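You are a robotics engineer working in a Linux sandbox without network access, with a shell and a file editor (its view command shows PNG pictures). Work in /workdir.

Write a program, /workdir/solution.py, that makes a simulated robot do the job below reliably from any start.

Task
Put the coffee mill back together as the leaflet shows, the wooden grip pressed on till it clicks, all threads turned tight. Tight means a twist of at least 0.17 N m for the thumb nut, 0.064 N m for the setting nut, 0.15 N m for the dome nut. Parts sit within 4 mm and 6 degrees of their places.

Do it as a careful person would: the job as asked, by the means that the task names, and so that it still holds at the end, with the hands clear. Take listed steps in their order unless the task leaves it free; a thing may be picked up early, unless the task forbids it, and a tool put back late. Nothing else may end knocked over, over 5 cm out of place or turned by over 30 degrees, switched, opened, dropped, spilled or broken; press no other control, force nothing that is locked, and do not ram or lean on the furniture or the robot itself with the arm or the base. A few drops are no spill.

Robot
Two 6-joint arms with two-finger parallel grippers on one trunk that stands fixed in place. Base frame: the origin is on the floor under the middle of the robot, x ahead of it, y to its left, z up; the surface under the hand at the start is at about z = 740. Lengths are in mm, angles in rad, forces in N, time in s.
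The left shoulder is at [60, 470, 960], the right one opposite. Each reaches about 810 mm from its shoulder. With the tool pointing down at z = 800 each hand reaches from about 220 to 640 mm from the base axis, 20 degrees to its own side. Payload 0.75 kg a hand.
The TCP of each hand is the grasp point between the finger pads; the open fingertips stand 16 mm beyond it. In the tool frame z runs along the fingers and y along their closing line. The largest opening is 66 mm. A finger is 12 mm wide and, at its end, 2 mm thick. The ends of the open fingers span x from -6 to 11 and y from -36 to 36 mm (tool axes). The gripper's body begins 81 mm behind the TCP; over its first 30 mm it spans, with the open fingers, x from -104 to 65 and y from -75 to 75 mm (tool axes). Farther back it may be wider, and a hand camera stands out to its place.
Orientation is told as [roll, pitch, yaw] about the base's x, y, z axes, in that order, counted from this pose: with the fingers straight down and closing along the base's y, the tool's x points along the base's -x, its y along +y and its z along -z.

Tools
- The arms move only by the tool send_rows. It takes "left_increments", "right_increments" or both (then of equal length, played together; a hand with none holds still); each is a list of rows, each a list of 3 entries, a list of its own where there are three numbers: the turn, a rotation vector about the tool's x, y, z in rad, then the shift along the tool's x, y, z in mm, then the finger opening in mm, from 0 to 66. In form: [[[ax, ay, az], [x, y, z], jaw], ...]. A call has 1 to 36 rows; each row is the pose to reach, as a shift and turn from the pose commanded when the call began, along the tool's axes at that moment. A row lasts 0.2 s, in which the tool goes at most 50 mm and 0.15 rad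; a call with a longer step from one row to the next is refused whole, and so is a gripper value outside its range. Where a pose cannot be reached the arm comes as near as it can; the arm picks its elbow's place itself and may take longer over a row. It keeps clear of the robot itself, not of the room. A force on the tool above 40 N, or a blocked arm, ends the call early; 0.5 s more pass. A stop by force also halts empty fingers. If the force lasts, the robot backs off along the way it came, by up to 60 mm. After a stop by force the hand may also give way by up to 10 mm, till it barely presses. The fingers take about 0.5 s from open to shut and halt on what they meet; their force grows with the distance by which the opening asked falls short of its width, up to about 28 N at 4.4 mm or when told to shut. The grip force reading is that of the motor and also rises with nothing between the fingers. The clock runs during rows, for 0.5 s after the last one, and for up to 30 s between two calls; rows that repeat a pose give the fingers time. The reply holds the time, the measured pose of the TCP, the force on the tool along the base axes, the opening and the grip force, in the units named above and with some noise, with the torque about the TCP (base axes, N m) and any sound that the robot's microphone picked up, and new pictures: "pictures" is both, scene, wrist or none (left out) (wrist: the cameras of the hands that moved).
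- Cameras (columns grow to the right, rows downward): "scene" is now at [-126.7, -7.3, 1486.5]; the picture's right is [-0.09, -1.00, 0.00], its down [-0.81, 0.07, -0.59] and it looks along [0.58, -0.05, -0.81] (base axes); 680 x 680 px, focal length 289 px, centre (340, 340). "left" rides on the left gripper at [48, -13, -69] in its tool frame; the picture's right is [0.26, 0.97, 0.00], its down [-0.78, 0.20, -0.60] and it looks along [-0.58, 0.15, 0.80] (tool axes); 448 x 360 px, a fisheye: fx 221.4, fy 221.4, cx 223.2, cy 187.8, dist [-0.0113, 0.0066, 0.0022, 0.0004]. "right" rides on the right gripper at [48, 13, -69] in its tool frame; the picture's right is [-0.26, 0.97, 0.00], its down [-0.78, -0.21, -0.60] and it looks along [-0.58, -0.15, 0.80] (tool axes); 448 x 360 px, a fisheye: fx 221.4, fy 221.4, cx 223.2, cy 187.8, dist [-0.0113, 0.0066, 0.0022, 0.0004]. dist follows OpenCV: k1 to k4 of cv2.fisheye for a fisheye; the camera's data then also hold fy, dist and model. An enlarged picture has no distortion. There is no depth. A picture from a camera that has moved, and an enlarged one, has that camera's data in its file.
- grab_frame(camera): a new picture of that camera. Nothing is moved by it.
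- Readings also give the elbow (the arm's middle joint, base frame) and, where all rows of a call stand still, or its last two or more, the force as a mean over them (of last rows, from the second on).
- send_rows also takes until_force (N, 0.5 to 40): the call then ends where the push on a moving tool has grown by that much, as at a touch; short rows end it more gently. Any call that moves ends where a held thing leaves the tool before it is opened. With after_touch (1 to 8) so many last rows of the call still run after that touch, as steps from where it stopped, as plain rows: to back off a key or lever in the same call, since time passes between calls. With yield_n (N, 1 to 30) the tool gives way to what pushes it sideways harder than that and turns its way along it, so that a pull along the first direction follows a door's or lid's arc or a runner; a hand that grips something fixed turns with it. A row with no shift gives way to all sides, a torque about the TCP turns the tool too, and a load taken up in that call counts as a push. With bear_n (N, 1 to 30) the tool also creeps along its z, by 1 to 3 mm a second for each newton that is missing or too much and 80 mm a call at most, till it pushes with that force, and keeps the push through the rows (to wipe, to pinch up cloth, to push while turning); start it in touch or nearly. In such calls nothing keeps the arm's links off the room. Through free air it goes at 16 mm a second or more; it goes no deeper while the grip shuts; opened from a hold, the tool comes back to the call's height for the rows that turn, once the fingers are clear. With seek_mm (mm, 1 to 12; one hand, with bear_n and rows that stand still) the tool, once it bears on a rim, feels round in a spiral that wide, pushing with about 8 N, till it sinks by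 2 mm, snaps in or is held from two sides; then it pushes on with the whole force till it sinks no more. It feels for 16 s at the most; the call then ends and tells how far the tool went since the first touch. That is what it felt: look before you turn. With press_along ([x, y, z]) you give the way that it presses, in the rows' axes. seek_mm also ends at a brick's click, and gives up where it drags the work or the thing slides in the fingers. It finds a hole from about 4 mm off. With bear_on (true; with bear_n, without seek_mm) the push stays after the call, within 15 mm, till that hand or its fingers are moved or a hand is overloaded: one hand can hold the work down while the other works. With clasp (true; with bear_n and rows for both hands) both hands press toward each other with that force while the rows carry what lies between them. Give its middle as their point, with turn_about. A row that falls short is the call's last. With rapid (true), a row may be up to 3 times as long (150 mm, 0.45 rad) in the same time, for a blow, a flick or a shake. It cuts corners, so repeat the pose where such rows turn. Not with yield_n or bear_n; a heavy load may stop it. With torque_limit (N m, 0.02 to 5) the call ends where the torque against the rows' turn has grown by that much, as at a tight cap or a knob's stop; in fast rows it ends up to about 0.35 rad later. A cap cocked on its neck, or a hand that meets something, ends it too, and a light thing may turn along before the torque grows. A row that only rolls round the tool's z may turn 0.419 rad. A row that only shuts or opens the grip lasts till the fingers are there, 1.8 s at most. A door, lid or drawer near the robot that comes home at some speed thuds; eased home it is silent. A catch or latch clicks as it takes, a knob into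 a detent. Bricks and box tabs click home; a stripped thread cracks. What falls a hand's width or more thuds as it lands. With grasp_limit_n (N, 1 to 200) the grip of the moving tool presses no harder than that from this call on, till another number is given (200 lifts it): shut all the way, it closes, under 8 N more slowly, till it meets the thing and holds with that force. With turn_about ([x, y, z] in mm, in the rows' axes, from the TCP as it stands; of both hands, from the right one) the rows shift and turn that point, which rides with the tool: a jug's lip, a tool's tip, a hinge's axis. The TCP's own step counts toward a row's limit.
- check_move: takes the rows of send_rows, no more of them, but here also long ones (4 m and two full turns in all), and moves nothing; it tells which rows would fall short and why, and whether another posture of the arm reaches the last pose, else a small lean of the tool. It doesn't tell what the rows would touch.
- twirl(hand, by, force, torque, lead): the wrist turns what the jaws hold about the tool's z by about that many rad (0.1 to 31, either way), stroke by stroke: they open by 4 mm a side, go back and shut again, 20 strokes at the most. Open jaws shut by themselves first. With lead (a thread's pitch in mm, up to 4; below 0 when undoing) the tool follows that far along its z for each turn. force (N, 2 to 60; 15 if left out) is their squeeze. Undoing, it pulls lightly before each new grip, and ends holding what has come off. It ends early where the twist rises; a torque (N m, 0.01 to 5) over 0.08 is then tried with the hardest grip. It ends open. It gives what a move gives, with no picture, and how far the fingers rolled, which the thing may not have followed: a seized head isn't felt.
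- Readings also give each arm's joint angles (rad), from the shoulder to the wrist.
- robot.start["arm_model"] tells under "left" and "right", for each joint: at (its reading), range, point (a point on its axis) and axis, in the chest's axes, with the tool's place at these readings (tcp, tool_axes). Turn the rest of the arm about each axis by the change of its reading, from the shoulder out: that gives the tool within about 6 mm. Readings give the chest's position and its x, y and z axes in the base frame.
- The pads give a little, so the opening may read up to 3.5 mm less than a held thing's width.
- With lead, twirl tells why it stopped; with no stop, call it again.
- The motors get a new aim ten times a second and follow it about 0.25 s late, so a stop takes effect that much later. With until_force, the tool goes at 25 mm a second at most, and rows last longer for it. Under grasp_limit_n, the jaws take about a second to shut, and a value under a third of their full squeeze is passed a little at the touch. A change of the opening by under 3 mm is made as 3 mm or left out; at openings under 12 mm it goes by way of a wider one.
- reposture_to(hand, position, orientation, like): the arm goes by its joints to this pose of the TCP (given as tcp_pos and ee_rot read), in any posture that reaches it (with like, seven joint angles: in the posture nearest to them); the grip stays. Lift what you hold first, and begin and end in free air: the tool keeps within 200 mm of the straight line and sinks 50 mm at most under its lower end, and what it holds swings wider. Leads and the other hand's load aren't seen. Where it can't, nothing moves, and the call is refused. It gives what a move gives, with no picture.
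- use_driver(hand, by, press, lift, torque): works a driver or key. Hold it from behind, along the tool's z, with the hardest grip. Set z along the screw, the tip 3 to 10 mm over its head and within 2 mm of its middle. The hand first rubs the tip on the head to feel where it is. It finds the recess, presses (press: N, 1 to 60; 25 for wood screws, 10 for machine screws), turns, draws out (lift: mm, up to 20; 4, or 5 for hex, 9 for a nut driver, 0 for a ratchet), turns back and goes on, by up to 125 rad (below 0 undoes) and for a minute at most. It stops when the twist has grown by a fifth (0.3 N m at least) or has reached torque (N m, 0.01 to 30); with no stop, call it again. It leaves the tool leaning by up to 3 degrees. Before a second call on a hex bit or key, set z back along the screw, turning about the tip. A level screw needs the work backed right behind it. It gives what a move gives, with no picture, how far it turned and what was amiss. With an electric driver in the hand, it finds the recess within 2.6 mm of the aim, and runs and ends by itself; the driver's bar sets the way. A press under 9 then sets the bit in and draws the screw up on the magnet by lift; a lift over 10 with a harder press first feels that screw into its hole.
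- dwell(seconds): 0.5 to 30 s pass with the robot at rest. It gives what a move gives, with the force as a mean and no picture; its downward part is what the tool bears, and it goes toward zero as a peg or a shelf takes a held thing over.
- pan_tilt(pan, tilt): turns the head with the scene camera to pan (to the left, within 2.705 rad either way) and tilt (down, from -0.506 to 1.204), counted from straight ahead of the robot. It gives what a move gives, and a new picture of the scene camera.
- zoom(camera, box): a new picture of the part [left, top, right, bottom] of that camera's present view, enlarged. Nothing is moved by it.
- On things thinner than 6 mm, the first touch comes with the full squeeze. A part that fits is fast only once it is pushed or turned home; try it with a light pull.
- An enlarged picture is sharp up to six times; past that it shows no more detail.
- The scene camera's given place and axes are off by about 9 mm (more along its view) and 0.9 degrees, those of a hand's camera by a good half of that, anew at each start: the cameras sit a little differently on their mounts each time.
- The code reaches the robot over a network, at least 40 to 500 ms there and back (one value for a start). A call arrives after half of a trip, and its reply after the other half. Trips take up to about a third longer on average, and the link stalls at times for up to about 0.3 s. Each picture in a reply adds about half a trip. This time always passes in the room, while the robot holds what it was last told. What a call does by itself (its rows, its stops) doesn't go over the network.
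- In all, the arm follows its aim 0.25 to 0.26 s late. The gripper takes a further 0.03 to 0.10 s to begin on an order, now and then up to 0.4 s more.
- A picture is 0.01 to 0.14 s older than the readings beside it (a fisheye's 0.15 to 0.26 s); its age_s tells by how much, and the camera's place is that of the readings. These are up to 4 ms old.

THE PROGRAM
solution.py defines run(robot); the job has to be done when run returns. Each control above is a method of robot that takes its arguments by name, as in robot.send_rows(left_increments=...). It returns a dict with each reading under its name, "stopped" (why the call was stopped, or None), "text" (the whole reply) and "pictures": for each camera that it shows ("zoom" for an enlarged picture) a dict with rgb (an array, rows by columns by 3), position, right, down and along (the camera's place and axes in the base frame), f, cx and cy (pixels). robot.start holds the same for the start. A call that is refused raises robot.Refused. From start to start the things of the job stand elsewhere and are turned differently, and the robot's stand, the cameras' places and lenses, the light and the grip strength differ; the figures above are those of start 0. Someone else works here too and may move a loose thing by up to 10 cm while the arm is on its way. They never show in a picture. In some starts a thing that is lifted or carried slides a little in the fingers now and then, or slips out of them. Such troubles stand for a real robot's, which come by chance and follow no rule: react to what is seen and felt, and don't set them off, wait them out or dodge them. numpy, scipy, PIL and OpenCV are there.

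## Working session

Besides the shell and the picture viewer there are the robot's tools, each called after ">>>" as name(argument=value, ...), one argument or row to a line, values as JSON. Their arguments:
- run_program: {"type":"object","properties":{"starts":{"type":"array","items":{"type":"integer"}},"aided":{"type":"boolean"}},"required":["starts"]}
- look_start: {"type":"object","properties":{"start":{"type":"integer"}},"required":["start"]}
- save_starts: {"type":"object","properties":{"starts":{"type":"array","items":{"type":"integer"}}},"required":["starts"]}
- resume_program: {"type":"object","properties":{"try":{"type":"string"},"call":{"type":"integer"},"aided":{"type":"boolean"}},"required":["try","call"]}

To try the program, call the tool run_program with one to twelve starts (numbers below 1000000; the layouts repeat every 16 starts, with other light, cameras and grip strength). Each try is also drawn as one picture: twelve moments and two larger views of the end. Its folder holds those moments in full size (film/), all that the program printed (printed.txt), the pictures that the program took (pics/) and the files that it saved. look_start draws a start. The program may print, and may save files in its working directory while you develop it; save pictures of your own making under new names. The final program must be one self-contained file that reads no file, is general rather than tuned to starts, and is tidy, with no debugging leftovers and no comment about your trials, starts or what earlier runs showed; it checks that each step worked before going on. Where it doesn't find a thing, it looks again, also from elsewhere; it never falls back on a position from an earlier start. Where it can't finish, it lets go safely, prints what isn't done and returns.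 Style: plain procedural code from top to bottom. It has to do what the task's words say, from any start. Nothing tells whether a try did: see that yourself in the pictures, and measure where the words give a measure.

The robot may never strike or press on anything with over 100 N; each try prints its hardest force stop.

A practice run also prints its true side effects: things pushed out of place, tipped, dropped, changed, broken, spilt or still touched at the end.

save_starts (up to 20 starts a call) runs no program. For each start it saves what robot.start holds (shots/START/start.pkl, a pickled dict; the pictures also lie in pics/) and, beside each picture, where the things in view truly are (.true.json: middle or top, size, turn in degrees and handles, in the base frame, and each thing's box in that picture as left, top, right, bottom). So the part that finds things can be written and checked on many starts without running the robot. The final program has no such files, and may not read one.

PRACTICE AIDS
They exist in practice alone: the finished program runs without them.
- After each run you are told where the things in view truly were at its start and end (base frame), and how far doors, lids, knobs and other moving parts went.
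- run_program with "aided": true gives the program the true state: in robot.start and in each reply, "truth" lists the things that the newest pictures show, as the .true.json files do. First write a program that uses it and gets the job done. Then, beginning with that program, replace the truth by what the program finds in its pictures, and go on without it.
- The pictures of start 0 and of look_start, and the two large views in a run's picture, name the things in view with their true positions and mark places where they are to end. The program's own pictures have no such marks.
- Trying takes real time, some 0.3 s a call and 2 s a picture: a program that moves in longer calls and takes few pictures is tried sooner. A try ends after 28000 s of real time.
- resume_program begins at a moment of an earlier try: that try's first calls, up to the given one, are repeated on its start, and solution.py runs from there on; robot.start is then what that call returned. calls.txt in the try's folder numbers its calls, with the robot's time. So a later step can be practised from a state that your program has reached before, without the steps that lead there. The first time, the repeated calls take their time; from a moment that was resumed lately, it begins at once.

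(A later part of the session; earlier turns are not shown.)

```bash
cd /workdir && cat src/6_look.py
```

```text
# ---------------------------------------------------------------- looking

SCENE = {}  # the scene camera: its given pose, its rig and its whole view


def scene_view(left, top, right, bottom):
    picture = call('zoom', camera='scene', box=np.array([left, top, right, bottom]).tolist())['pictures']['zoom']
    return view_of(picture, SCENE['rig'], inv(SCENE['given']) @ camera_of(picture))


def table_views(down=0):
    """Three enlarged pictures that cover the work area, with the hands out of the way."""
    park(*ARMS)
    f, (cx, cy) = SCENE['view']['f'], SCENE['view']['centre']
    return [scene_view(cx + f * (side - .26), cy + f * (down - .26), cx + f * (side + .26), cy + f * (down + .26))
            for side in (-.36, 0, .36)]


def hand_view(hand, place=None, radius=0):
    """A picture of the hand's camera: whole, or enlarged round a ball at a place."""
    arm = ARMS[hand]
    if place is None:
        picture = call('grab_frame', camera=hand)['pictures'][hand]
    else:
        lens = arm['lens']
        middle = apply(inv(tool(hand) @ arm['mount'] @ lens['mount']), place)
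        half = np.clip(lens['f'] * np.arctan(radius / norm(middle)), 55, 130)
        at = np.clip(pixel(lens, middle), half + 1, lens['size'] - half - 1)
        picture = call('zoom', camera=hand, box=np.r_[at - half, at + half].tolist())['pictures']['zoom']
    screens = [(FINGERS[side], flat(y=side * reading(hand, 'width') / 2)) for side in FINGERS]
    if arm['held']:
        screens.append((SHAPES[kind_of(arm['held'])], inv(arm['grip'])))
    return view_of(picture, piece(tool(hand)), arm['mount'] @ inv(read_pose(hand)) @ camera_of(picture), screens)


def find_all():
    """Finds every part from the scene camera and gives the pictures."""
    picture = call('pan_tilt', pan=-.06, tilt=.87)['pictures']['scene']
    SCENE.update(given=camera_of(picture), rig=piece(camera_of(picture)))
    SCENE['view'] = view_of(picture, SCENE['rig'], np.eye(4))
    views = table_views()
    for good, reach in ((.5, 48), (.5, 180), (.4, 180)):
        for name in [*TINTS, 'thumb 2']:
            for height in (10, 0) if name in ON_RESTS else (0,):
                if name not in THINGS:
                    score, pose = search(views, name, stances(name, 0, height, reach))
                    if score > good:
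                        THINGS[name] = pose
        if len(THINGS) > 3:
            adjust(views, (4, 3, 2))
        if len(THINGS) == len(SEATS):
            THINGS['rest'] = THINGS['board'] @ flat(z=-10)
            THINGS['rest 2'] = THINGS['bridge'] @ flat(-27, 0, -10)
            return [dict(view, maps=None, blur=None) for view in views]
        views = table_views(.08 if good == .5 and reach == 48 else -.04)
    raise Mishap('not found: ' + ', '.join(name for name in SEATS if name not in THINGS))


def adjust(views, reaches):
    """Fits all parts and all cameras' rigs together."""
    pieces = {name: part(name, loose_spread(name, pose, 30, 1 if name in ON_RESTS else .1))
              for name, pose in THINGS.items() if name in SEATS}
    rig = SCENE['rig']
    rig.update(piece(SCENE['given'], spread=(7, 7, 7, .6, .6, .6)), pose=rig['pose'])
    fit(views, list(pieces.values()), reaches)
    rig.update(piece(rig['pose']))
    for rest, name in (('rest', 'board'), ('rest 2', 'bridge')):
        if rest in THINGS:
            THINGS[rest] = pieces[name]['pose'] @ inv(THINGS[name]) @ THINGS[rest]
    THINGS.update({name: thing['pose'] for name, thing in pieces.items()})


def find_mount(hand):
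    """Finds how the hand's camera sits, from where it sees the fingertips."""
    arm = ARMS[hand]
    arm['lens'] = hand_view(hand)
    rig = piece(arm['lens']['mount'], spread=(5, 5, 5, .5, .5, .5))
    views, pieces = [], []
    for opening in (14, 40, 66):
        half = set_jaw(hand, opening) / 2
        call('dwell', seconds=.5)
        view = hand_view(hand, apply(tool(hand), [0, 0, -6]), 42)
        pieces.append(piece(np.eye(4), [(FINGERTIPS[side], flat(y=side * half)) for side in FINGERTIPS],
                            (.02, .02, .02, 0, 0, 0)))
        views.append(dict(view, rig=rig, mount=inv(rig['pose']) @ view['mount'], screens=(), shows=pieces[-1:]))
    shifts = grid(span(16, 1), span(16, 1), span(22, 1.4))
    scores = sum(agreement(view, *outline(view, [tips], 8)[0], shifts @ eye(view)[:3, :3])
                 for view, tips in zip(views, pieces))
    rig['pose'] = frame(-shifts[scores.argmax()]) @ rig['pose']
    fit(views, pieces, (6, 4, 3, 2))
    if rig['score'] < .4:
        raise Mishap(f'the {hand} camera does not show the fingers where they should be')
    arm['mount'] = rig['pose'] @ inv(rig['guess'])


def solve_errors(hand, views):
    """Sets the arm's errors so that its joint readings give the poses that its camera saw."""
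    usual = np.r_[np.radians([1, 1, 1.3, 2.5, 1.7, 2.5]), 8, 8, 2]

    def misses(scaled):
        changes = [change_to(view['rig']['pose'], true_pose(hand, view['joints'], scaled * usual)) for view in views]
        return np.r_[scaled, np.multiply(changes, [1.4, 1.4, 1.4, 300, 300, 300]).ravel()]

    ARMS[hand]['errors'] = least_squares(misses, ARMS[hand]['errors'] / usual, loss='soft_l1', f_scale=2).x * usual


def place_view(hand, view):
    """Finds where the hand was from the parts that its picture shows, and tells whether that worked."""
    view['rig'] = piece(true_pose(hand, view['joints']), spread=(15, 15, 15, 4, 4, 4))
    pieces = [part(name, (.7, .7, 0, 0, 0, .3)) for name in SEATS]
    swivel(view, pieces)
    fit([view], pieces, (8, 6, 4, 3, 2))
    return view['rig']['score'] > .62 and view['rig']['seen'] > 120


def calibrate(scene_views):
    """Looks at the parts from several poses of each hand, to find how far its joint readings are off."""
    shots = {}
    for hand in ARMS:
        side, views, good = np.sign(SHOULDERS[hand][1]), [], []
        for x, y, z, yaw, tilt in ((470, 140, 1000, 20, 0), (600, 190, 960, -20, 24), (570, 40, 960, 50, 30),
                                   (440, 270, 930, -10, 0), (400, 60, 930, -50, 0), (300, 10, 950, 10, -8)):
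            travel(hand, aim([x, side * y, z], -side * yaw, tilt))
            if not views:
                find_mount(hand)
            views.append(dict(hand_view(hand), joints=joints(hand)))
            if place_view(hand, views[-1]):
                good.append(views[-1])
                solve_errors(hand, good)
        good += [view for view in views if view['rig']['score'] <= .62 and place_view(hand, view)]
        if len(good) < 3:
            raise Mishap(f'the {hand} camera does not show the parts where they should be')
        shots[hand] = good
        park(hand)
    for view in shots['left'] + shots['right']:
        view['rig']['spread'] *= 5
    adjust(scene_views + shots['left'] + shots['right'], (3, 2, 2))
    for hand in ARMS:
        solve_errors(hand, shots[hand])
    drift = np.mean([arm['errors'][6:] for arm in ARMS.values()], 0) * [1, 1, 0]
    for arm in ARMS.values():
        arm['errors'][6:] -= drift
    THINGS.update({name: frame(-drift) @ pose for name, pose in THINGS.items()})
    SCENE['rig'].update(piece(frame(-drift) @ SCENE['rig']['pose']))


def close_view(hand, dots, margin=14):
    middle = (dots.min(0) + dots.max(0)) / 2
    return hand_view(hand, middle, norm(dots - middle, axis=1).max() + margin)


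def locate(hand, name):
    """Finds a loose part in a close picture from the hand, and tells whether it is about where it was."""
    kind, pose = kind_of(name), THINGS[name]
    yaws = directions(name) if kind in FLATS else span(3 * (kind in SYMMETRY), 1.5)
    thing = match(close_view(hand, dots_of(name)), name, pose, grid(span(12, .6), span(12, .6), (-2, 0, 2)),
                  grid([0], [0], span(16, 2) if tilt_of(pose) > 1 else yaws))
    there = thing['score'] > (.45 if norm(thing['pose'][:3, 3] - pose[:3, 3]) < 4 else .55)
    if there:
        THINGS[name] = thing['pose']
    return there


def examine(name):
    """Looks closely at how a part lies, and at the things right beside it. Tells whether the part is there."""
    own = cKDTree(dots_of(name))
    beside = [key for key in THINGS if key not in BUILT and own.query(dots_of(key))[0].min() < 22]
    views = {key: [] for key in (name, *beside)}
    for hand in hover_over([*middle_of(name)[:2], own.maxes[2]], max(50, size_of(name) - 15)):
        for key in views:
            if key == name or not locate(hand, key):
                views[key].append(close_view(hand, dots_of(key), 26))
    return name in [key for key in views if len(views[key]) == 2 and recognise(views[key], key)]


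def outlooks(near):
    """Pictures of the table, set by set: from the scene camera, and from a hand over the places hidden from that."""
    yield table_views()
    for number, (x, y) in enumerate([near[:2], (410, 0), (260, -190), (260, 190), (450, -440), (450, 400)]):
        if number == 2:
            yield table_views(.1)
        yield [hand_view(hand, [x, y, TABLE], 150) for hand in hover_over([x, y, TABLE], 170)]


def find_again(name):
    """Looks for a part that has left its place: first near that, then all over the table."""
    last, decoys = THINGS[name], []
    for views in outlooks(middle_of(name)):
        for area in ((middle_of(name, last), (150, 150)), (), ()):
            score, pose = search_any_way_up(views, name, *area, decoys=decoys)
            if score > .45:
                THINGS[name] = pose
                if examine(name):
                    return
                THINGS[name] = last
                decoys.append(middle_of(name, pose))
            elif not area:
                break
    raise Mishap(f'the {name} is nowhere to be seen')


def locate_load(hand):
    """Finds how the held part sits in the fingers, and gives the degrees by which it has tipped in them."""
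    arm, pinch, tries = ARMS[hand], frame([3, 0, 9]), []
    kind, view = kind_of(arm['held']), close_view(hand, dots_of(arm['held'], tool(hand) @ inv(arm['grip'])))
    view.update(rig=piece(np.eye(4)), screens=view['screens'][:2])
    for wide in (False, True):
        load = piece(pinch, [(SHAPES[kind], inv(arm['grip'] @ pinch))], (2, .8, 1, *np.add((1, 3, 2), 5 * wide)))
        slide(view, load, [], grid(span(7 + 4 * wide, .5), span(1.5, .5), span(6 + 4 * wide, 1)),
              grid(span(12 * wide, 6), span(6 + 15 * wide, 3), span(16 * wide * (kind in SYMMETRY), 4)))
        load['guess'] = frame(load['pose'][:3, 3] * [1, 0, 1])
        fit([view], [load])
        tries.append((load['score'] - .08 * wide, load['pose']))
        if load['score'] > .68:
            break
    score, pose = max(tries, key=lambda entry: entry[0])
    if score < .45:
        raise Mishap(f'the {arm["held"]} does not sit in the fingers as it should')
    before, arm['grip'] = arm['grip'], arm['grip'] @ pinch @ inv(pose)
    return tilt_of(before @ inv(arm['grip']))


def vantage(hand, pose, marks):
    """A pose near the given one from which the camera sees the marks past the fingers and their load."""
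    arm = ARMS[hand]
    to_camera, load = inv(arm['mount'] @ arm['lens']['mount']), dots_of(arm['held'], inv(arm['grip']))
    fingers = [dots + [0, side * arm['width'] / 2, 0] for side, dots in FINGER_DOTS.items()]
    screens, around = cKDTree(unit(apply(to_camera, np.vstack([load, *fingers])))), cKDTree(obstacles(arm['held']))

    def cost(step):
        rays = unit(apply(to_camera @ inv(pose), marks - step))
        free = np.minimum(screens.query(rays)[0], .75 - np.arccos(rays[:, 2]))
        return strain(hand, frame(step) @ pose) + norm(step) - 1200 * np.clip(free, .05, .15).sum()

    def room(step):
        there = frame(step) @ pose
        of_load = around.query(apply(there, load[::3]), distance_upper_bound=13)[0].min()
        return min(*gaps(there, arm['width'], around.data), of_load, 12)

    for step in sorted(grid(span(108, 9), span(108, 9), (0, 18)), key=cost):
        if min(room(step), room(step / 2)) >= room(0 * step):
            return frame(step) @ pose


def seat_of(name, yaw=None):
    """The pose in which a part belongs on the mill, turned as near to a yaw as its shape allows."""
    seat = THINGS['crank'] @ flat(0, -80.2, 5.3) if name == 'grip' else THINGS['case'] @ SEATS[name]
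    angle = 0 if yaw is None else yaw - yaw_of(seat)
    return seat @ flat(yaw=180 * round(angle / 180) if name in ('board', 'tray', 'bridge') else angle)


def telling_shapes(name):
    """Once the ring is in, all work is on the mill's top, and of what is under the board only the studs count."""
    if 'ring' in BUILT and name in ('case', 'tray'):
        return [SHAPES['studs']] * (name == 'case')
    return [SHAPES[kind_of(name)]]


def locate_mill(view, loose=(), shifts=grid(span(3, .3), span(3, .3), [0]), yaws=(0,), reach=15):
    """Fits the mill to a picture, as a whole and then part by part, and gives the parts' pieces.

    The mill may be off by the reach, and the loose parts by any of the shifts and yaws.
    """
    within = {name: inv(THINGS['case']) @ THINGS[name] for name in BUILT}
    fixed = [name for name in BUILT if name not in (*loose, 'crank')]
    mill = piece(flat(*THINGS['case'][:2, 3], TABLE, yaw_of(THINGS['case'])),
                 [(shape, within[name]) for name in fixed for shape in telling_shapes(name)],
                 (reach / 4, reach / 4, 2, .3, .3, reach / 8))
    hiding = [part(name) for name in BUILT if name not in fixed]
    aside, spin = span(reach, .5 + reach / 75), min(reach, 45)
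    slide(view, mill, hiding, grid(aside, aside, (-2, 0, 2)), grid([0], [0], span(spin - 12, spin / 10)))
    fit([view], [mill, *hiding], (5, 3))
    if mill['score'] < .4:
        raise Mishap('the mill is not where it was')
    THINGS.update({name: mill['pose'] @ within[name] for name in BUILT})
    pieces = {name: piece(THINGS[name], [(shape, np.eye(4)) for shape in telling_shapes(name)], PLAY[kind_of(name)])
              for name in BUILT}
    for name in loose:
        others = [piece(pieces[key]['pose'], pieces[key]['shapes']) for key in BUILT if key != name]
        slide(view, pieces[name], others, shifts, grid([0], [0], yaws))
    for name, thing in pieces.items():
        thing['guess'] = seat_of(name, yaw_of(thing['pose']))
    fit([view], list(pieces.values()))
    THINGS.update({name: thing['pose'] for name, thing in pieces.items()})
    return pieces


def survey(reach=45):
    """Finds the mill, and the way that its crank points, from the scene camera."""
    park(*ARMS)
    at = pixel(SCENE['view'], apply(inv(eye(SCENE['view'])), THINGS['case'][:3, 3] + [0, 0, 110]))
    view, loose = scene_view(*at - 43 - reach / 3, *at + 43 + reach / 3), [name for name in BUILT if name == 'crank']
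    pieces = locate_mill(view, loose, grid([0], [0], span(4, 2)), all_round(120), reach)
    if any(pieces[name]['score'] < .5 for name in loose):
        raise Mishap('the crank is not on the spindle')


def locate_crank(hand):
    """The crank's pose as a level hand sees it. Such a hand's readings are further off, most of all in height."""
    crank = THINGS['crank']
    view = hand_view(hand, apply(crank, [0, -50, 12]), 60)
    group = piece(crank, [(SHAPES[name], inv(crank) @ THINGS[name]) for name in BUILT[BUILT.index('setting'):]],
                  (5, 5, 5, 2, 2, 3))
    slide(view, group, [], grid(span(12, 1), span(12, 1), span(12, 1)), grid([0], [0], span(4, 2)))
    fit([view], [group])
    if group['score'] < .35:
        raise Mishap('the crank is not where it was')
    return group['pose']
```

```bash
cd /workdir && cat src/7_handle.py && sed -n 125,215p runs/068_start205/calls.txt | cut -c1-200
```

```text
# ---------------------------------------------------------------- taking and leaving parts

def viewing(pose):
    """The pose from which to look at what the fingers would hold; a tilted hand carries its camera lower."""
    return raised(pose, 45 - 55 * min(0, pose[2, 0]))


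def take(hand, name, grip, width):
    """Grips the part over which the hand hovers."""
    arm, pose = ARMS[hand], raised(THINGS[name] @ grip, sunk(THINGS[name] @ grip, opening_for(width)))
    move_exactly(hand, raised(pose, 26))
    move(hand, raised(pose, 13), 6, settle=False)
    if glide(hand, pose, -1.2, [0, 0, 10], 2):
        trim(hand, pose)
    else:
        press(hand, 0)
    held = set_jaw(hand, 0)
    if not width - 4.5 < held < width + 2.5:
        set_jaw(hand, opening_for(width))
        move(hand, raised(pose, 45))
        WORK['missed'].append(pose)
        WORK['strays'].add(name)
        raise Mishap(f'the fingers did not close on the {name} as they should')
    arm.update(held=name, grip=inv(THINGS[name]) @ pose, width=held, origin=THINGS[name])


def reach_for(hand, name, grip, width):
    """Goes to a part and grips it if it is still where it was; if not, finds it again and gives False."""
    expected = THINGS[name]
    park(other(hand))
    ARMS[hand]['jaw'] = opening_for(max(width, 28))
    travel(hand, viewing(expected @ grip))
    if not locate(hand, name):
        find_again(name)
    elif norm(THINGS[name][:3, 3] - expected[:3, 3]) < 6:
        ARMS[hand]['jaw'] = opening_for(width)
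        take(hand, name, grip, width)
    return ARMS[hand]['held'] == name


def let_go(hand, rise=50):
    arm = ARMS[hand]
    press(hand, 0)
    pose = tool(hand)
    THINGS[arm['held']], arm['held'] = pose @ inv(arm['grip']), None
    set_jaw(hand, opening_for(arm['width']) - 3)
    learn_lag(hand)
    if rise:
        move(hand, raised(pose, rise), 10)


def set_down(hand, pose):
    """Puts the held part on the table or on its rest, and looks how it has come to lie."""
    arm = ARMS[hand]
    name, goal = arm['held'], pose @ arm['grip']
    goal = raised(goal, sunk(goal, opening_for(arm['width'])))
    travel(hand, raised(goal, 50), 20 if name == 'case' else 30)
    learn_lag(hand)
    move_exactly(hand, raised(goal, 24))
    move(hand, raised(goal, 10), 6, settle=False)
    glide(hand, goal, 1, [0, 0, 10], 2.5, 8 if name == 'case' else 3)
    let_go(hand, (viewing(goal) - goal)[2, 3])
    THINGS[name] = aligned(THINGS[name], pose[:3, 2])
    THINGS[name][2, 3] = pose[2, 3] if pose[2, 3] > TABLE + 7 else TABLE
    stayed_upright = max(tilt_of(pose), tilt_of(arm['origin'])) < 1
    if not (stayed_upright and locate(hand, name) or examine(name)):
        find_again(name)


def in_the_way(name, pose):
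    """Whether a part stands where the mill is to be built, or where the tray goes into it."""
    x, y, _ = apply(inv(WORK['spot']), dots_of(name, pose)).T
    return ((np.abs(x) < 115) & (np.abs(y) < 115) | (x < 0) & (np.abs(y) < 62) & (x > -290)).any()


def free_spots(name, pose, goal, room):
    """Untried places on the table for a part in a stance, with room round it; those of least detour come first."""
    others, footprint = cKDTree(obstacles(name)[:, :2]), DOTS[kind_of(name)][::len(DOTS[kind_of(name)]) // 150 + 1]
    upright = tilt_of(pose) < 1
    yaws, step = all_round(1 if upright and kind_of(name) not in SYMMETRY else 12), 20 if upright else 40
    spots = grid(range(260, 601, step), span(280, step), yaws)
    detours = sum(weight * norm(spots[:, :2] - middle_of(name, end)[:2], axis=1)
                  + (tilt_of(THINGS[name]) < 30) * ((spots[:, 2] - yaw_of(end) + 180) % 360 - 180) ** 2 / 50
                  for end, weight in ((THINGS[name], 1), (goal, 1.5)))
    for x, y, yaw in spots[np.argsort(detours)]:
        spot = flat(x, y, 0, yaw) @ pose
        dots = apply(spot, footprint)[:, :2]
        if (norm([x, y] - WORK['spot'][:2, 3]) > 135 + room and dots[:, 1].max() < 335 - room
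                and others.query(dots, distance_upper_bound=room)[0].min() > room and not in_the_way(name, spot)
                and all(norm(spot[:2, 3] - used) > 12 for used in WORK['used'])):
            yield spot


def plan_aside(name, taking, pose, goal, onward):
    """Plans how to bring a part into a stance at a free spot; onward gives the cost of going on from a spot."""
    for room in (45, 25, 12) if taking else ():
        plans = []
        for _, spot in zip(range(80), free_spots(name, pose, goal, room)):
            cost, *plan = best_carry(name, taking, holds(name, spot, taking, True), spot)
            more = onward(spot) if plan else np.inf
            if more < CRAMPED:
                plans.append((cost + more, plan))
            if len(plans) == (4 if tilt_of(pose) < 1 and kind_of(name) not in SYMMETRY else 12):
                break
        if plans:
            return min(plans, key=lambda entry: entry[0])[1]


def put_aside(name, goal, tilts):
    """Moves a part to a spot from which it can be brought to the goal.

    A toppled part is stood up there, or else turned so that it can be, or else tipped as far as the arm allows.
    """
    taking, placing = holds(name, THINGS[name], any_hold(name)), final_holds(name, goal, tilts)

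    def to_goal(spot):
        return best_carry(name, holds(name, spot, placing), placing, goal)[0]

    def to_upright(spot):
        upright, lying = flat(*spot[:2, 3], TABLE), holds(name, spot, any_hold(name))
        return best_carry(name, lying, holds(name, upright, lying, True), upright)[0]

    tilt, choices = tilt_of(THINGS[name]), [(stance(name), to_goal)]
    if 60 < tilt < 110 and kind_of(name) not in SYMMETRY:
        choices.append((stance(name, tilt), to_upright))
    for lean in (0, 45, 65, 88, 110, 135):
        for way in all_round(4 if lean and kind_of(name) in SYMMETRY else 1) if lean < max(1, tilt - 30) else ():
            axes = turn([0, np.radians(lean), 0]) @ turn([0, 0, np.radians(way)]) @ stance(name)[:3, :3]
            choices.append((grounded(name, axes), lambda spot: 0))
    choices.append((grounded(name, THINGS[name][:3, :3]), lambda spot: 0))
    plan = next(filter(None, (plan_aside(name, taking, pose, goal, onward) for pose, onward in choices)), None)
    if not plan:
        WORK['strays'].add(name)
        raise Mishap(f'no hand can move the {name}')
    hand, grip, width, end = plan
    if reach_for(hand, name, grip, width):
        move(hand, raised(tool(hand), 40))
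        succeeds(locate_load, hand)
        WORK['used'].append(end[:2, 3])
        set_down(hand, end)


def way_for(name, goal, tilts):
    """Plans how to bring a part to the goal; where no one grip will do, it first moves the part on the table."""
    for _ in range(9):
        placing = final_holds(name, goal, tilts)
        if not placing:
            break
        cost, *plan = best_carry(name, holds(name, THINGS[name], placing), placing, goal)
        if cost < CRAMPED and tilt_of(THINGS[name]) < 30:
            return plan
        put_aside(name, goal, tilts)
    raise Mishap(f'no hand can bring the {name} to its place')


def grasp(name, goal, tilts=ANY_TILT):
    """Grips a part so that it can be brought to the goal. Gives the hand and the pose in which the part will arrive."""
    for _ in range(5):
        hand, grip, width, end = way_for(name, goal, tilts)
        if reach_for(hand, name, grip, width):
            return hand, end
    raise Mishap(f'the {name} could not be gripped')

125 211.8 s grab_frame
126 212.1 s zoom
127 216.5 s send_rows
128 216.6 s zoom
129 218.6 s send_rows
130 220.0 s send_rows
131 220.8 s send_rows
132 221.7 s send_rows
133 222.5 s send_rows
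134 223.3 s send_rows
135 224.2 s send_rows
136 225.0 s send_rows
137 225.8 s send_rows
138 227.1 s send_rows
139 229.5 s send_rows
140 234.7 s send_rows
141 234.8 s zoom
142 236.2 s send_rows
143 237.6 s send_rows
144 238.6 s send_rows
145 239.5 s reposture_to
146 240.7 s send_rows
147 241.9 s send_rows
148 243.2 s send_rows
149 244.4 s send_rows
150 250.1 s send_rows
151 250.9 s reposture_to
152 251.8 s reposture_to
153 259.8 s send_rows
154 260.9 s send_rows
155 261.0 s zoom
156 269.1 s send_rows
157 269.2 s zoom
158 275.1 s send_rows
159 275.2 s zoom
160 275.4 s zoom
161 275.6 s zoom
162 282.5 s send_rows
163 282.7 s zoom
164 289.8 s send_rows
165 290.9 s dwell
166 291.0 s zoom
167 303.5 s send_rows
168 305.0 s send_rows
169 305.1 s zoom
170 312.2 s send_rows
171 312.4 s zoom
172 322.5 s send_rows
173 322.6 s zoom
174 330.6 s send_rows
175 330.7 s zoom
176 342.3 s send_rows
177 343.9 s send_rows
178 350.9 s send_rows
179 351.0 s zoom
180 358.1 s send_rows
181 358.2 s zoom
182 365.7 s send_rows
183 370.4 s send_rows
184 370.5 s zoom
185 377.6 s send_rows
186 377.8 s zoom
187 385.5 s send_rows
188 385.6 s zoom
189 385.8 s zoom
190 386.0 s zoom
191 391.4 s send_rows
192 391.5 s zoom
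193 391.7 s zoom
194 398.9 s send_rows
195 399.0 s zoom
196 399.2 s zoom
197 411.8 s send_rows
198 413.4 s send_rows
199 420.2 s send_rows
200 420.4 s zoom
201 427.5 s send_rows
202 427.6 s zoom
203 431.4 s send_rows
204 434.9 s send_rows
205 435.0 s zoom
206 442.1 s send_rows
207 442.2 s zoom
208 449.6 s send_rows
209 453.7 s send_rows
210 453.8 s zoom
211 460.9 s send_rows
212 461.1 s zoom
213 465.6 s send_rows
214 469.7 s send_rows
215 469.8 s zoom
```

```bash
cd /workdir && ls runs/068_start205/pics | head -80 | tr '\n' ' '; cat dev/tile.py; python3 dev/tile.py 068_start205 128 141 155 157 159 160 161 163 166 169 171 173
```

```text
000_left.json 000_left.png 000_right.json 000_right.png 000_scene.json 000_scene.png 003_scene.json 003_scene.png 007_zoom.json 007_zoom.png 008_zoom.json 008_zoom.png 009_zoom.json 009_zoom.png 012_left.json 012_left.png 015_zoom.json 015_zoom.png 019_zoom.json 019_zoom.png 022_zoom.json 022_zoom.png 023_left.json 023_left.png 026_left.json 026_left.png 028_left.json 028_left.png 031_left.json 031_left.png 033_left.json 033_left.png 036_left.json 036_left.png 040_right.json 040_right.png 044_zoom.json 044_zoom.png 047_zoom.json 047_zoom.png 051_zoom.json 051_zoom.png 052_right.json 052_right.png 055_right.json 055_right.png 062_right.json 062_right.png 065_right.json 065_right.png 067_right.json 067_right.png 070_right.json 070_right.png 075_zoom.json 075_zoom.png 108_zoom.json 108_zoom.png 114_zoom.json 114_zoom.png 130_zoom.json 130_zoom.png 148_zoom.json 148_zoom.png 151_left.json 151_left.png 152_zoom.json 152_zoom.png 154_zoom.json 154_zoom.png 168_zoom.json 168_zoom.png 184_zoom.json 184_zoom.png 187_zoom.json 187_zoom.png 189_zoom.json 189_zoom.png 190_zoom.json 190_zoom.png """tile.py RUN n n n ...  -> /tmp/a.png of the run's own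 pictures"""
import sys,glob
from PIL import Image, ImageDraw
run,*n=sys.argv[1:]; W=300; C=6
im=Image.new('RGB',(W*C,W*((len(n)+C-1)//C)))
for i,k in enumerate(n):
    a=Image.open(glob.glob(f'/workdir/runs/{run}/pics/{k}_*.png')[0]).convert('RGB'); a.thumbnail((W,W)); ImageDraw.Draw(a).text((4,4),k,fill='yellow'); im.paste(a,(i%C*W,i//C*W))
im.save('/tmp/a.png')Traceback (most recent call last):
  File "/workdir/dev/tile.py", line 7, in <module>
    a=Image.open(glob.glob(f'/workdir/runs/{run}/pics/{k}_*.png')[0]).convert('RGB'); a.thumbnail((W,W)); ImageDraw.Draw(a).text((4,4),k,fill='yellow'); im.paste(a,(i%C*W,i//C*W))
                 ~~~~~~~~~~~~~~~~~~~~~~~~~~~~~~~~~~~~~~~~~~~~~~~~^^^
IndexError: list index out of range
```

View /tmp/a.png

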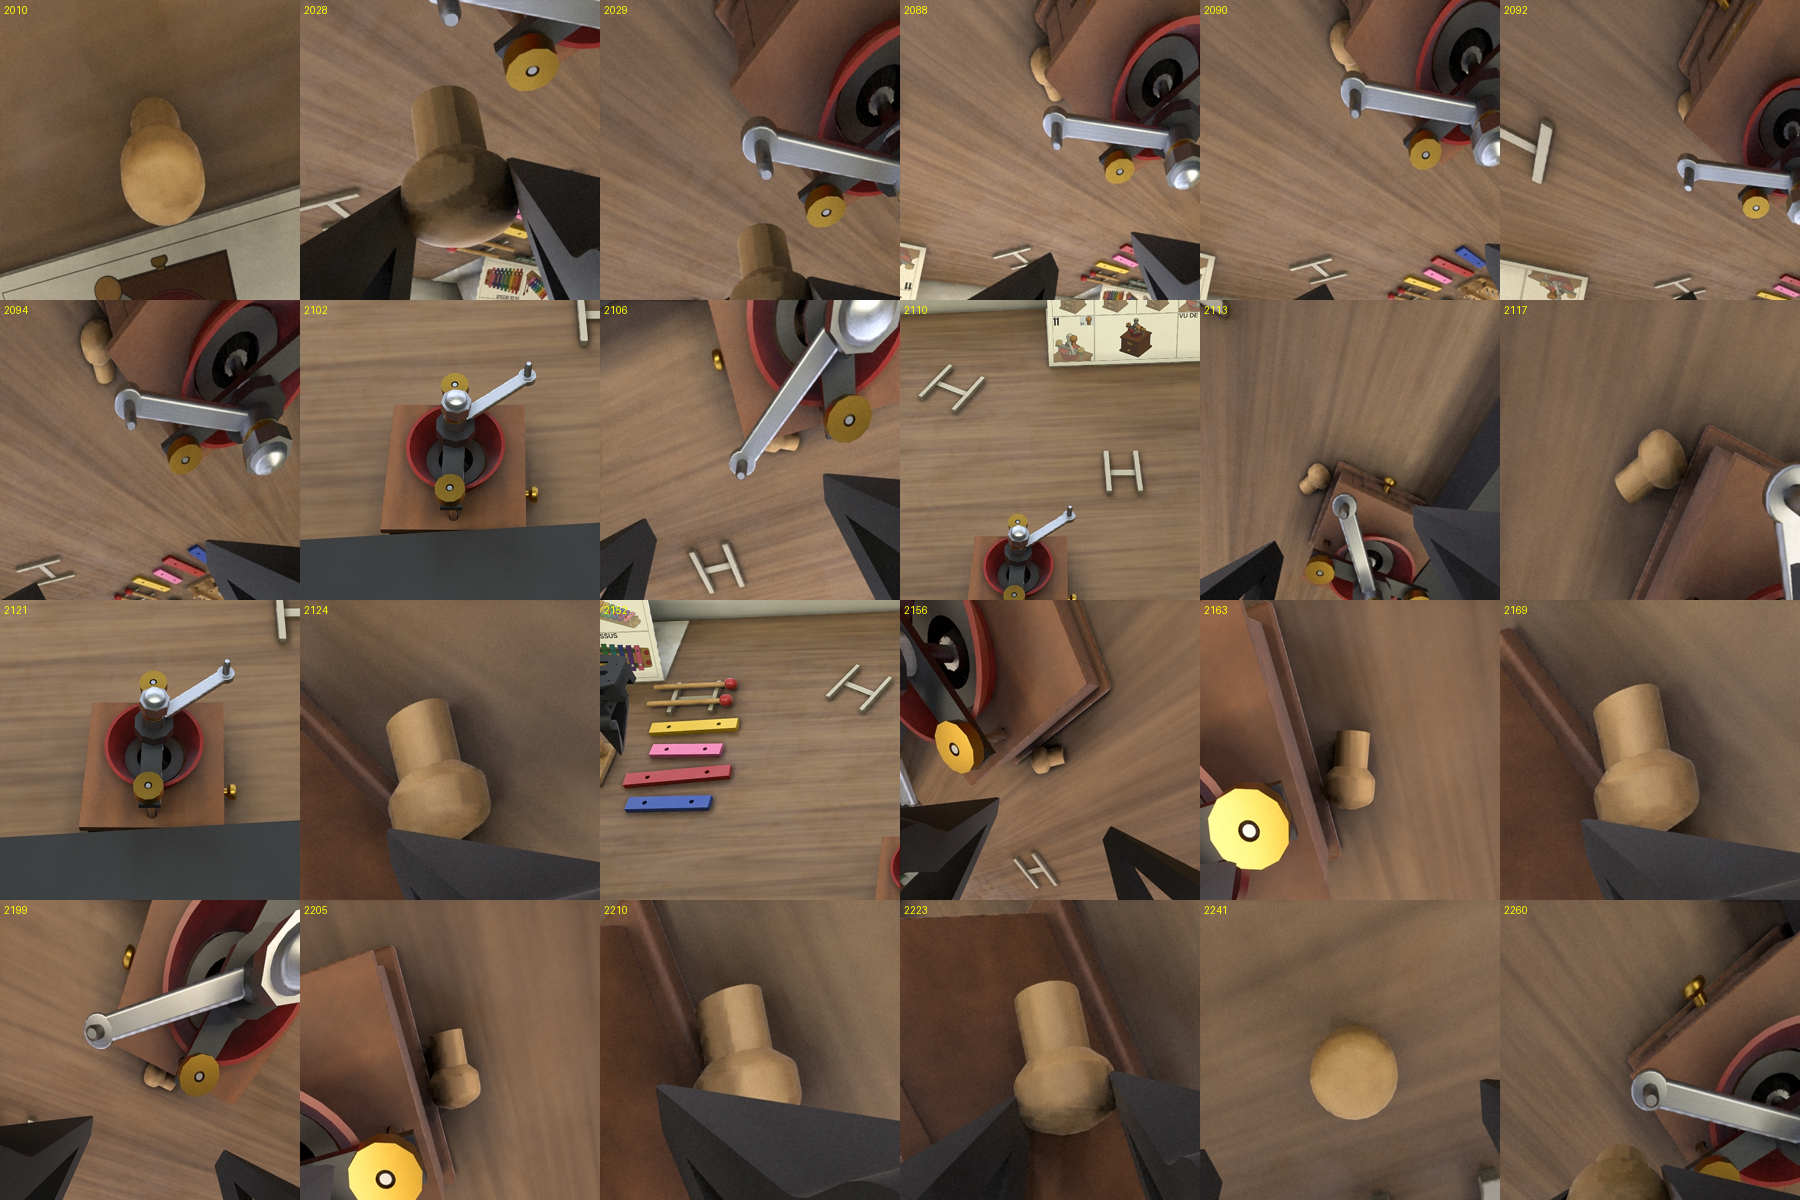

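```bash
cd /workdir && ls runs/068_start205/pics | grep png | sed 's/_.*//' | tr '\n' ' '; python3 dev/tile.py 068_start205 148 151 152 154 168 184 187 189 190 $(ls runs/068_start205/pics | grep png | sed 's/_.*//' | awk '$1>190' | head -15)
```

```text
000 000 000 003 007 008 009 012 015 019 022 023 026 028 031 033 036 040 044 047 051 052 055 062 065 067 070 075 108 114 130 148 151 152 154 168 184 187 189 190 191 193 197 200 203 206 208 213 215 219 221 224 225 226 228 229 231 232 237 239 243 245 248 251 254 256 266 268 270 271 272 275 276 278 279 282 286 289 290 292 293 296 298 301 303 306 308 
```

View /tmp/a.png

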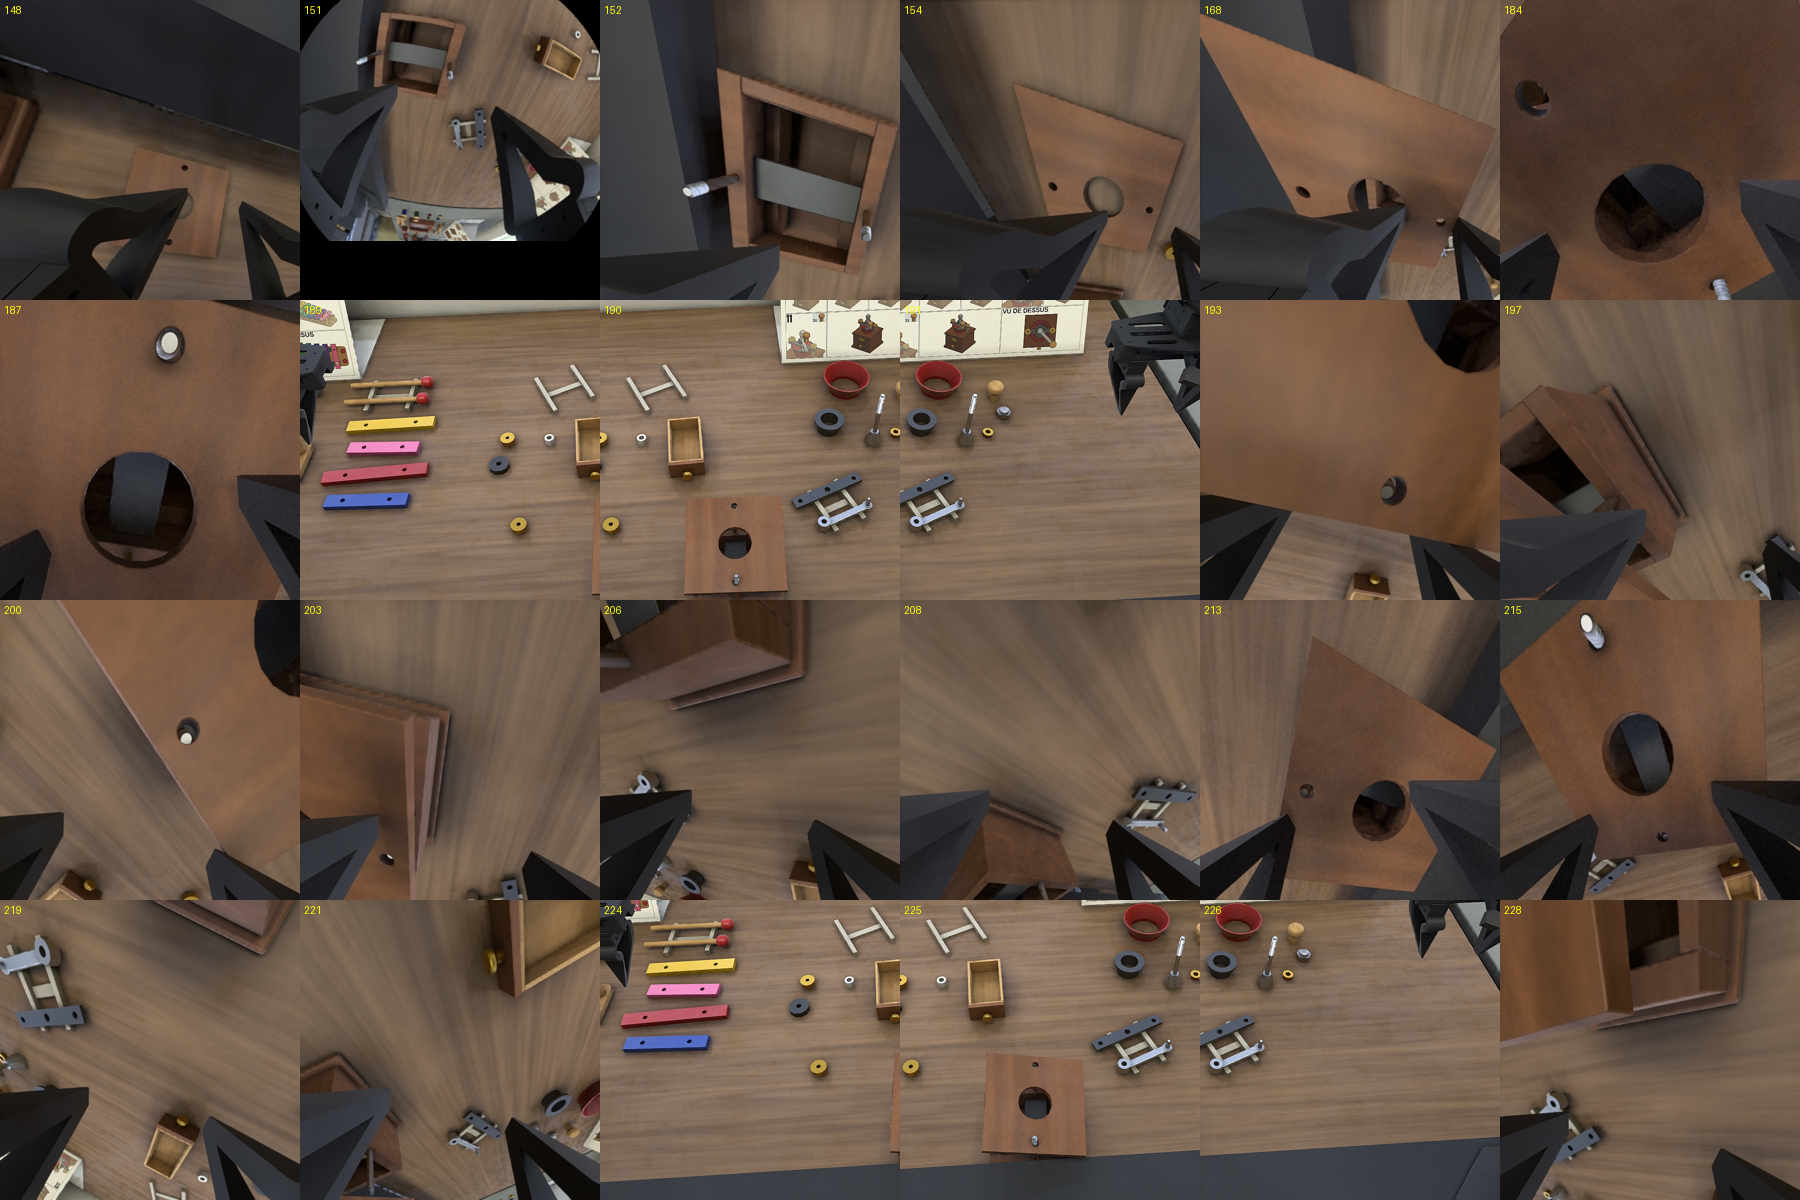

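```bash
cd /workdir && cat src/3_find.py
```

```text
# ---------------------------------------------------------------- finding the parts

THINGS = {}  # name: pose; a name's first word is its kind
TINTS = {'case': (.2, -.19), 'board': (.13, -.02), 'tray': (.06, -.24), 'hopper': (.87, .11), 'ring': (-.21, .29),
         'bridge': (-.25, .33), 'crank': (-.25, .33), 'spindle': (-.04, .02), 'setting': (-.23, .31),
         'thumb': (-.02, -.53), 'dome': (-.17, .21), 'grip': (.04, -.24), 'spacer': (-.17, .12), 'collar': (0, -.55)}
SYMMETRY = {'case': 1, 'tray': 1, 'crank': 1, 'board': 2, 'bridge': 2, 'rest': 2}  # all other parts are round
FLATS = {'thumb': 12, 'setting': 10, 'dome': 8}
ROLLS = {'case': (), 'board': (), 'rest': (), 'tray': (90, -90, 180), 'ring': (73, 180), 'spindle': (96,),
         'hopper': (68, 180), 'bridge': (90,), 'thumb': (90, 180), 'spacer': (90,), 'setting': (90,), 'collar': (90,),
         'crank': (90, -90, 180), 'dome': (90, 132, 160), 'grip': (77, 180)}  # how a fallen part may lie rolled
BUILT = ['case']  # the parts that are on the mill
ON_RESTS = 'board', 'bridge', 'crank'
SEATS = {'case': flat(), 'board': flat(z=85), 'tray': flat(-12.5, 0, 9.7), 'ring': flat(z=73), 'spindle': flat(z=70),
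         'hopper': flat(z=93), 'bridge': flat(z=125), 'thumb': flat(0, -50, 131), 'thumb 2': flat(0, 50, 131),
         'spacer': flat(z=131), 'setting': flat(z=143.7), 'crank': flat(z=153.7), 'collar': flat(z=167.6),
         'dome': flat(z=175.5), 'grip': flat(-70.8, -37.7, 159)}
PLAY = {kind: (aside, aside, up, lean, lean, yaw) for kind, (aside, up, lean, yaw) in {  # in mm and degrees
    'case': (1.2, .1, .02, 1), 'board': (.6, .1, .1, .6), 'tray': (20, .2, .2, 2), 'ring': (.8, .15, .2, 0),
    'spindle': (1, .2, 2, 0), 'hopper': (1.2, .2, .3, 0), 'bridge': (.6, .3, .4, .6), 'thumb': (1, 4, .3, 8),
    'spacer': (1, .3, 1, 0), 'setting': (1, 4, 1, 8), 'crank': (1.2, .7, 5, 4), 'collar': (1.5, 1, 4, 0),
    'dome': (1.5, 4, 1.5, 8), 'grip': (1, 4, 2, 0), 'clamped crank': (1.2, .7, .8, 4)}.items()}
# What each part goes onto, and how high above its seat it hovers, meets that thing and is let go.
ENTRIES = {'board': ('case', 88, 58.5, 2.5), 'ring': ('board', 50, 19.5, 7), 'spindle': ('ring', 58, 28, 2.5),
           'hopper': ('ring', 105, 5, 2.5), 'bridge': ('spindle', 86, 58, 3), 'thumb': ('case', 42, 12.5, 7),
           'spacer': ('spindle', 80, 52, 4), 'setting': ('spindle', 68, 39.5, 8), 'crank': ('spindle', 58, 29.5, 2.5),
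           'collar': ('spindle', 44, 15.5, 3), 'dome': ('spindle', 36, 9, 8), 'grip': ('crank', 46, 15.7, 6)}


def kind_of(name):
    return name.split()[0]


def surface_dots(shape, spacing=4):
    dots = [shape['corners']]
    for a, b, c in shape['corners'][shape['faces']]:
        count = int(1.5 * norm([a - b, b - c, c - a], axis=1).max() / spacing) + 1
        i, j = np.tril_indices(count + 1)
        dots.append(a + np.outer(i, b - a) / count + np.outer(j, c - b) / count)
    dots = np.vstack(dots)
    if shape is SHAPES['board']:
        dots = dots[norm(dots[:, :2], axis=1) > 20]
    return dots[np.unique(np.round(dots / spacing), axis=0, return_index=True)[1]]


DOTS = {kind: surface_dots(shape) for kind, shape in SHAPES.items()}
FINGER_DOTS = {side: surface_dots(shape) for side, shape in FINGERS.items()}


def dots_of(name, pose=None):
    return apply(THINGS[name] if pose is None else pose, DOTS[kind_of(name)])


def middle_of(name, pose=None):
    return dots_of(name, pose).mean(0)


def size_of(name):
    return np.ptp(DOTS[kind_of(name)], axis=0).max()


def part(name, spread=(0, 0, 0, 0, 0, 0), pose=None):
    return piece(THINGS[name] if pose is None else pose, [(SHAPES[kind_of(name)], np.eye(4))], spread)


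def bystanders(place, *apart_from):
    """The known things near a place, as pieces that only block the sight."""
    return [part(name) for name, pose in THINGS.items()
            if name not in apart_from and norm(pose[:2, 3] - place[:2]) < 190]


def grounded(name, axes):
    """The pose with these axes in which a part touches the table, with its middle over the origin."""
    dots = dots_of(name, frame(axes=axes))
    return frame([*-dots.mean(0)[:2], TABLE - dots[:, 2].min() + DOTS[kind_of(name)][:, 2].min()], axes)


def stance(name, roll=0):
    """How a part lies when it is rolled over by some degrees: about its long side, or onto one of its flats."""
    kind = kind_of(name)
    onto_flat = turn([0, 0, np.pi / FLATS[kind] if kind in FLATS else 0])
    return grounded(name, turn(np.radians([roll, 0, 0] if kind == 'tray' else [0, roll, 0])) @ onto_flat)


def directions(name, roll=0, reach=180):
    """The yaws at which a part in a stance looks different."""
    kind = kind_of(name)
    if kind in SYMMETRY:  # from above the case's front looks like its back, but a fall never turns it that far
        return span(min(reach, 88 if kind == 'case' else 180 / SYMMETRY[kind]), 4)
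    if roll % 180:
        return span(180, 4 if kind == 'spindle' else 10)
    return span(min(reach, 180 / FLATS.get(kind, np.inf)), 6)


def stances(name, roll=0, height=0, reach=180):
    """A stance in all directions that look different from afar."""
    yaws = directions(name, roll, reach * (kind_of(name) not in FLATS))
    return [flat(0, 0, height, yaw) @ stance(name, roll) for yaw in yaws]


def loose_spread(name, pose, aside, up):
    """How far a part on the table may be from its supposed pose."""
    askew = tilt_of(pose) > 1
    return aside, aside, up + askew, 3 * askew, 3 * askew, 6 * (askew or kind_of(name) in {**SYMMETRY, **FLATS})


def tint_of(name, pose):
    """The spindle mirrors the table only while it stands."""
    return np.float32(TINTS['dome' if name == 'spindle' and tilt_of(pose) > 45 else kind_of(name)])


def likely_places(view, name, pose, places):
    """The places where the part's middle would show in the picture, in its colour and not on a known thing."""
    kind, tint = kind_of(name), tint_of(name, pose)
    middles = apply(inv(eye(view)), places + middle_of(name, pose))
    places, middles = places[in_picture(view, middles)], middles[in_picture(view, middles)]
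    if not len(places):
        return places
    alike = silhouette(view, [part(other) for other in THINGS if other != name]) == 0
    if norm(tint) > .1:
        alike &= norm(tints(view) - tint, axis=2) < .6 * norm(tint)
    width = int(np.ptp(DOTS[kind][:, 0]) * view['f'] / np.median(middles[:, 2])) + 1
    at = pixel(view, middles).astype(int)
    return places[cv2.blur(alike.astype(np.float32), (width, width))[at[:, 1], at[:, 0]] > .12]


def search(views, name, poses, around=(465, -80), reach=(260, 480), decoys=()):
    """Looks for a part in any of the poses all over an area. Gives a score from 0 to 1 and the best pose."""
    kind = kind_of(name)
    step = 3 if np.ptp(DOTS[kind][:, 0]) > 60 else 2
    area = grid(around[0] + span(reach[0], step), around[1] + span(reach[1], step), [0])
    for decoy in decoys:
        area = area[norm(area[:, :2] - decoy[:2], axis=1) > 18]
    hits = []
    for view in views:
        places = likely_places(view, name, poses[0], area)
        for pose in poses if len(places) else ():
            middle = np.median(places[::7], 0)
            trial = part(name, (1, 1, 0, 0, 0, 0), frame(middle) @ pose)
            scores = agreement(view, *outline(dict(view, screens=()), [trial], 3, False)[0],
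                               (places - middle) @ eye(view)[:3, :3])
            for _ in range(3):
                best = scores.argmax()
                hits.append((scores[best], frame(places[best]) @ pose, view))
                scores[norm(places - places[best], axis=1) < 6] = -1
    results = [(0, None)]
    for _, pose, view in sorted(hits, key=lambda hit: -hit[0])[:5]:
        trial = part(name, loose_spread(name, pose, 3, 0), pose)
        fit([view], [trial, *bystanders(pose[:3, 3], name)], (3, 2))
        inside = tints(view)[cv2.erode(silhouette(view, [trial]), None) > 0]
        taken = any(norm(middle_of(other) - middle_of(name, trial['pose'])) < 10 for other in SEATS
                    if other != name and other in THINGS)
        if len(inside) and not taken:
            off_colour = norm(np.median(inside, 0) - tint_of(name, pose))
            results.append((trial['score'] - max(0, off_colour - .1), trial['pose']))
    return max(results, key=lambda result: result[0])


def search_any_way_up(views, name, *area, decoys):
    ways = [(0, 0), (0, 10)] + [(roll, 0) for roll in ROLLS[kind_of(name)]]
    as_last = flat(yaw=yaw_of(THINGS[name]))
    return max((search(views, name, as_last @ stances(name, *way), *area, decoys=decoys) for way in ways),
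               key=lambda found: found[0])


def match(view, name, pose, shifts, turns):
    """Fits a loose part to a close picture, from the best of some shifts and of some turns about its middle."""
    within = frame(-middle_of(name, pose)) @ pose
    rough = piece(pose @ inv(within), [(SHAPES[kind_of(name)], within)], (1, 1, 1, 1, 1, 1))
    slide(view, rough, [], shifts, turns)
    pose = rough['pose'] @ within
    thing = part(name, loose_spread(name, pose, 3, 2), pose)
    fit([view], [thing, *bystanders(pose[:3, 3], name)])
    thing['score'] += .1 * (name == 'spindle')  # its flanks mirror the table
    return thing


def evidence(thing):
    """By how many the points of a piece's outline that met an edge outnumber those that met none."""
    return (2 * thing['score'] - 1) * thing['seen']


def match_any_way_up(view, name):
    """Fits a part in each of its stances, and in the best two of them as if it leaned on something."""
    spot, scale = flat(*middle_of(name)[:2], 0, yaw_of(THINGS[name])), max(1, size_of(name) / 70)
    shifts = scale * grid(span(20, .8), span(20, .8), (-2, 0, 3, 7, 10))
    fits = [match(view, name, spot @ stance(name, roll), shifts, grid([0], [0], directions(name, roll)))
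            for roll in (0, *ROLLS[kind_of(name)])]
    for thing in sorted(fits, key=evidence)[-2:]:
        sight = unit(middle_of(name, thing['pose']) - eye(view)[:3, 3])
        shifts = scale * grid(span(7, .8), span(7, .8), span(9, 3)) @ [(1, 0, 0), (0, 1, 0), sight]
        leaning = match(view, name, thing['pose'], shifts, grid(span(24, 6), span(24, 6), span(8, 4)))
        fits.append(dict(leaning, doubt=.12))
    return fits


def recognise(views, name):
    """Finds how a part lies from two close pictures, each checking the other. Tells whether they show the part."""
    ways = []
    for first, second in (views, views[::-1]):
        for thing in match_any_way_up(first, name):
            check = match(second, name, thing['pose'], grid(span(7, .7), span(7, .7), [0]), [(0, 0, 0)])
            pose = nudged(thing['pose'], change_to(check['pose'], thing['pose']) / 2)
            under_table = max(0, TABLE - 4 - dots_of(name, pose)[:, 2].min())
            ways.append(((evidence(thing) + evidence(check)) * (1 - thing.get('doubt', 0)) - 10 * under_table, pose))
    weight, pose = max(ways, key=lambda way: way[0])
    if weight > 25:
        THINGS[name] = pose
    return weight > 25
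```

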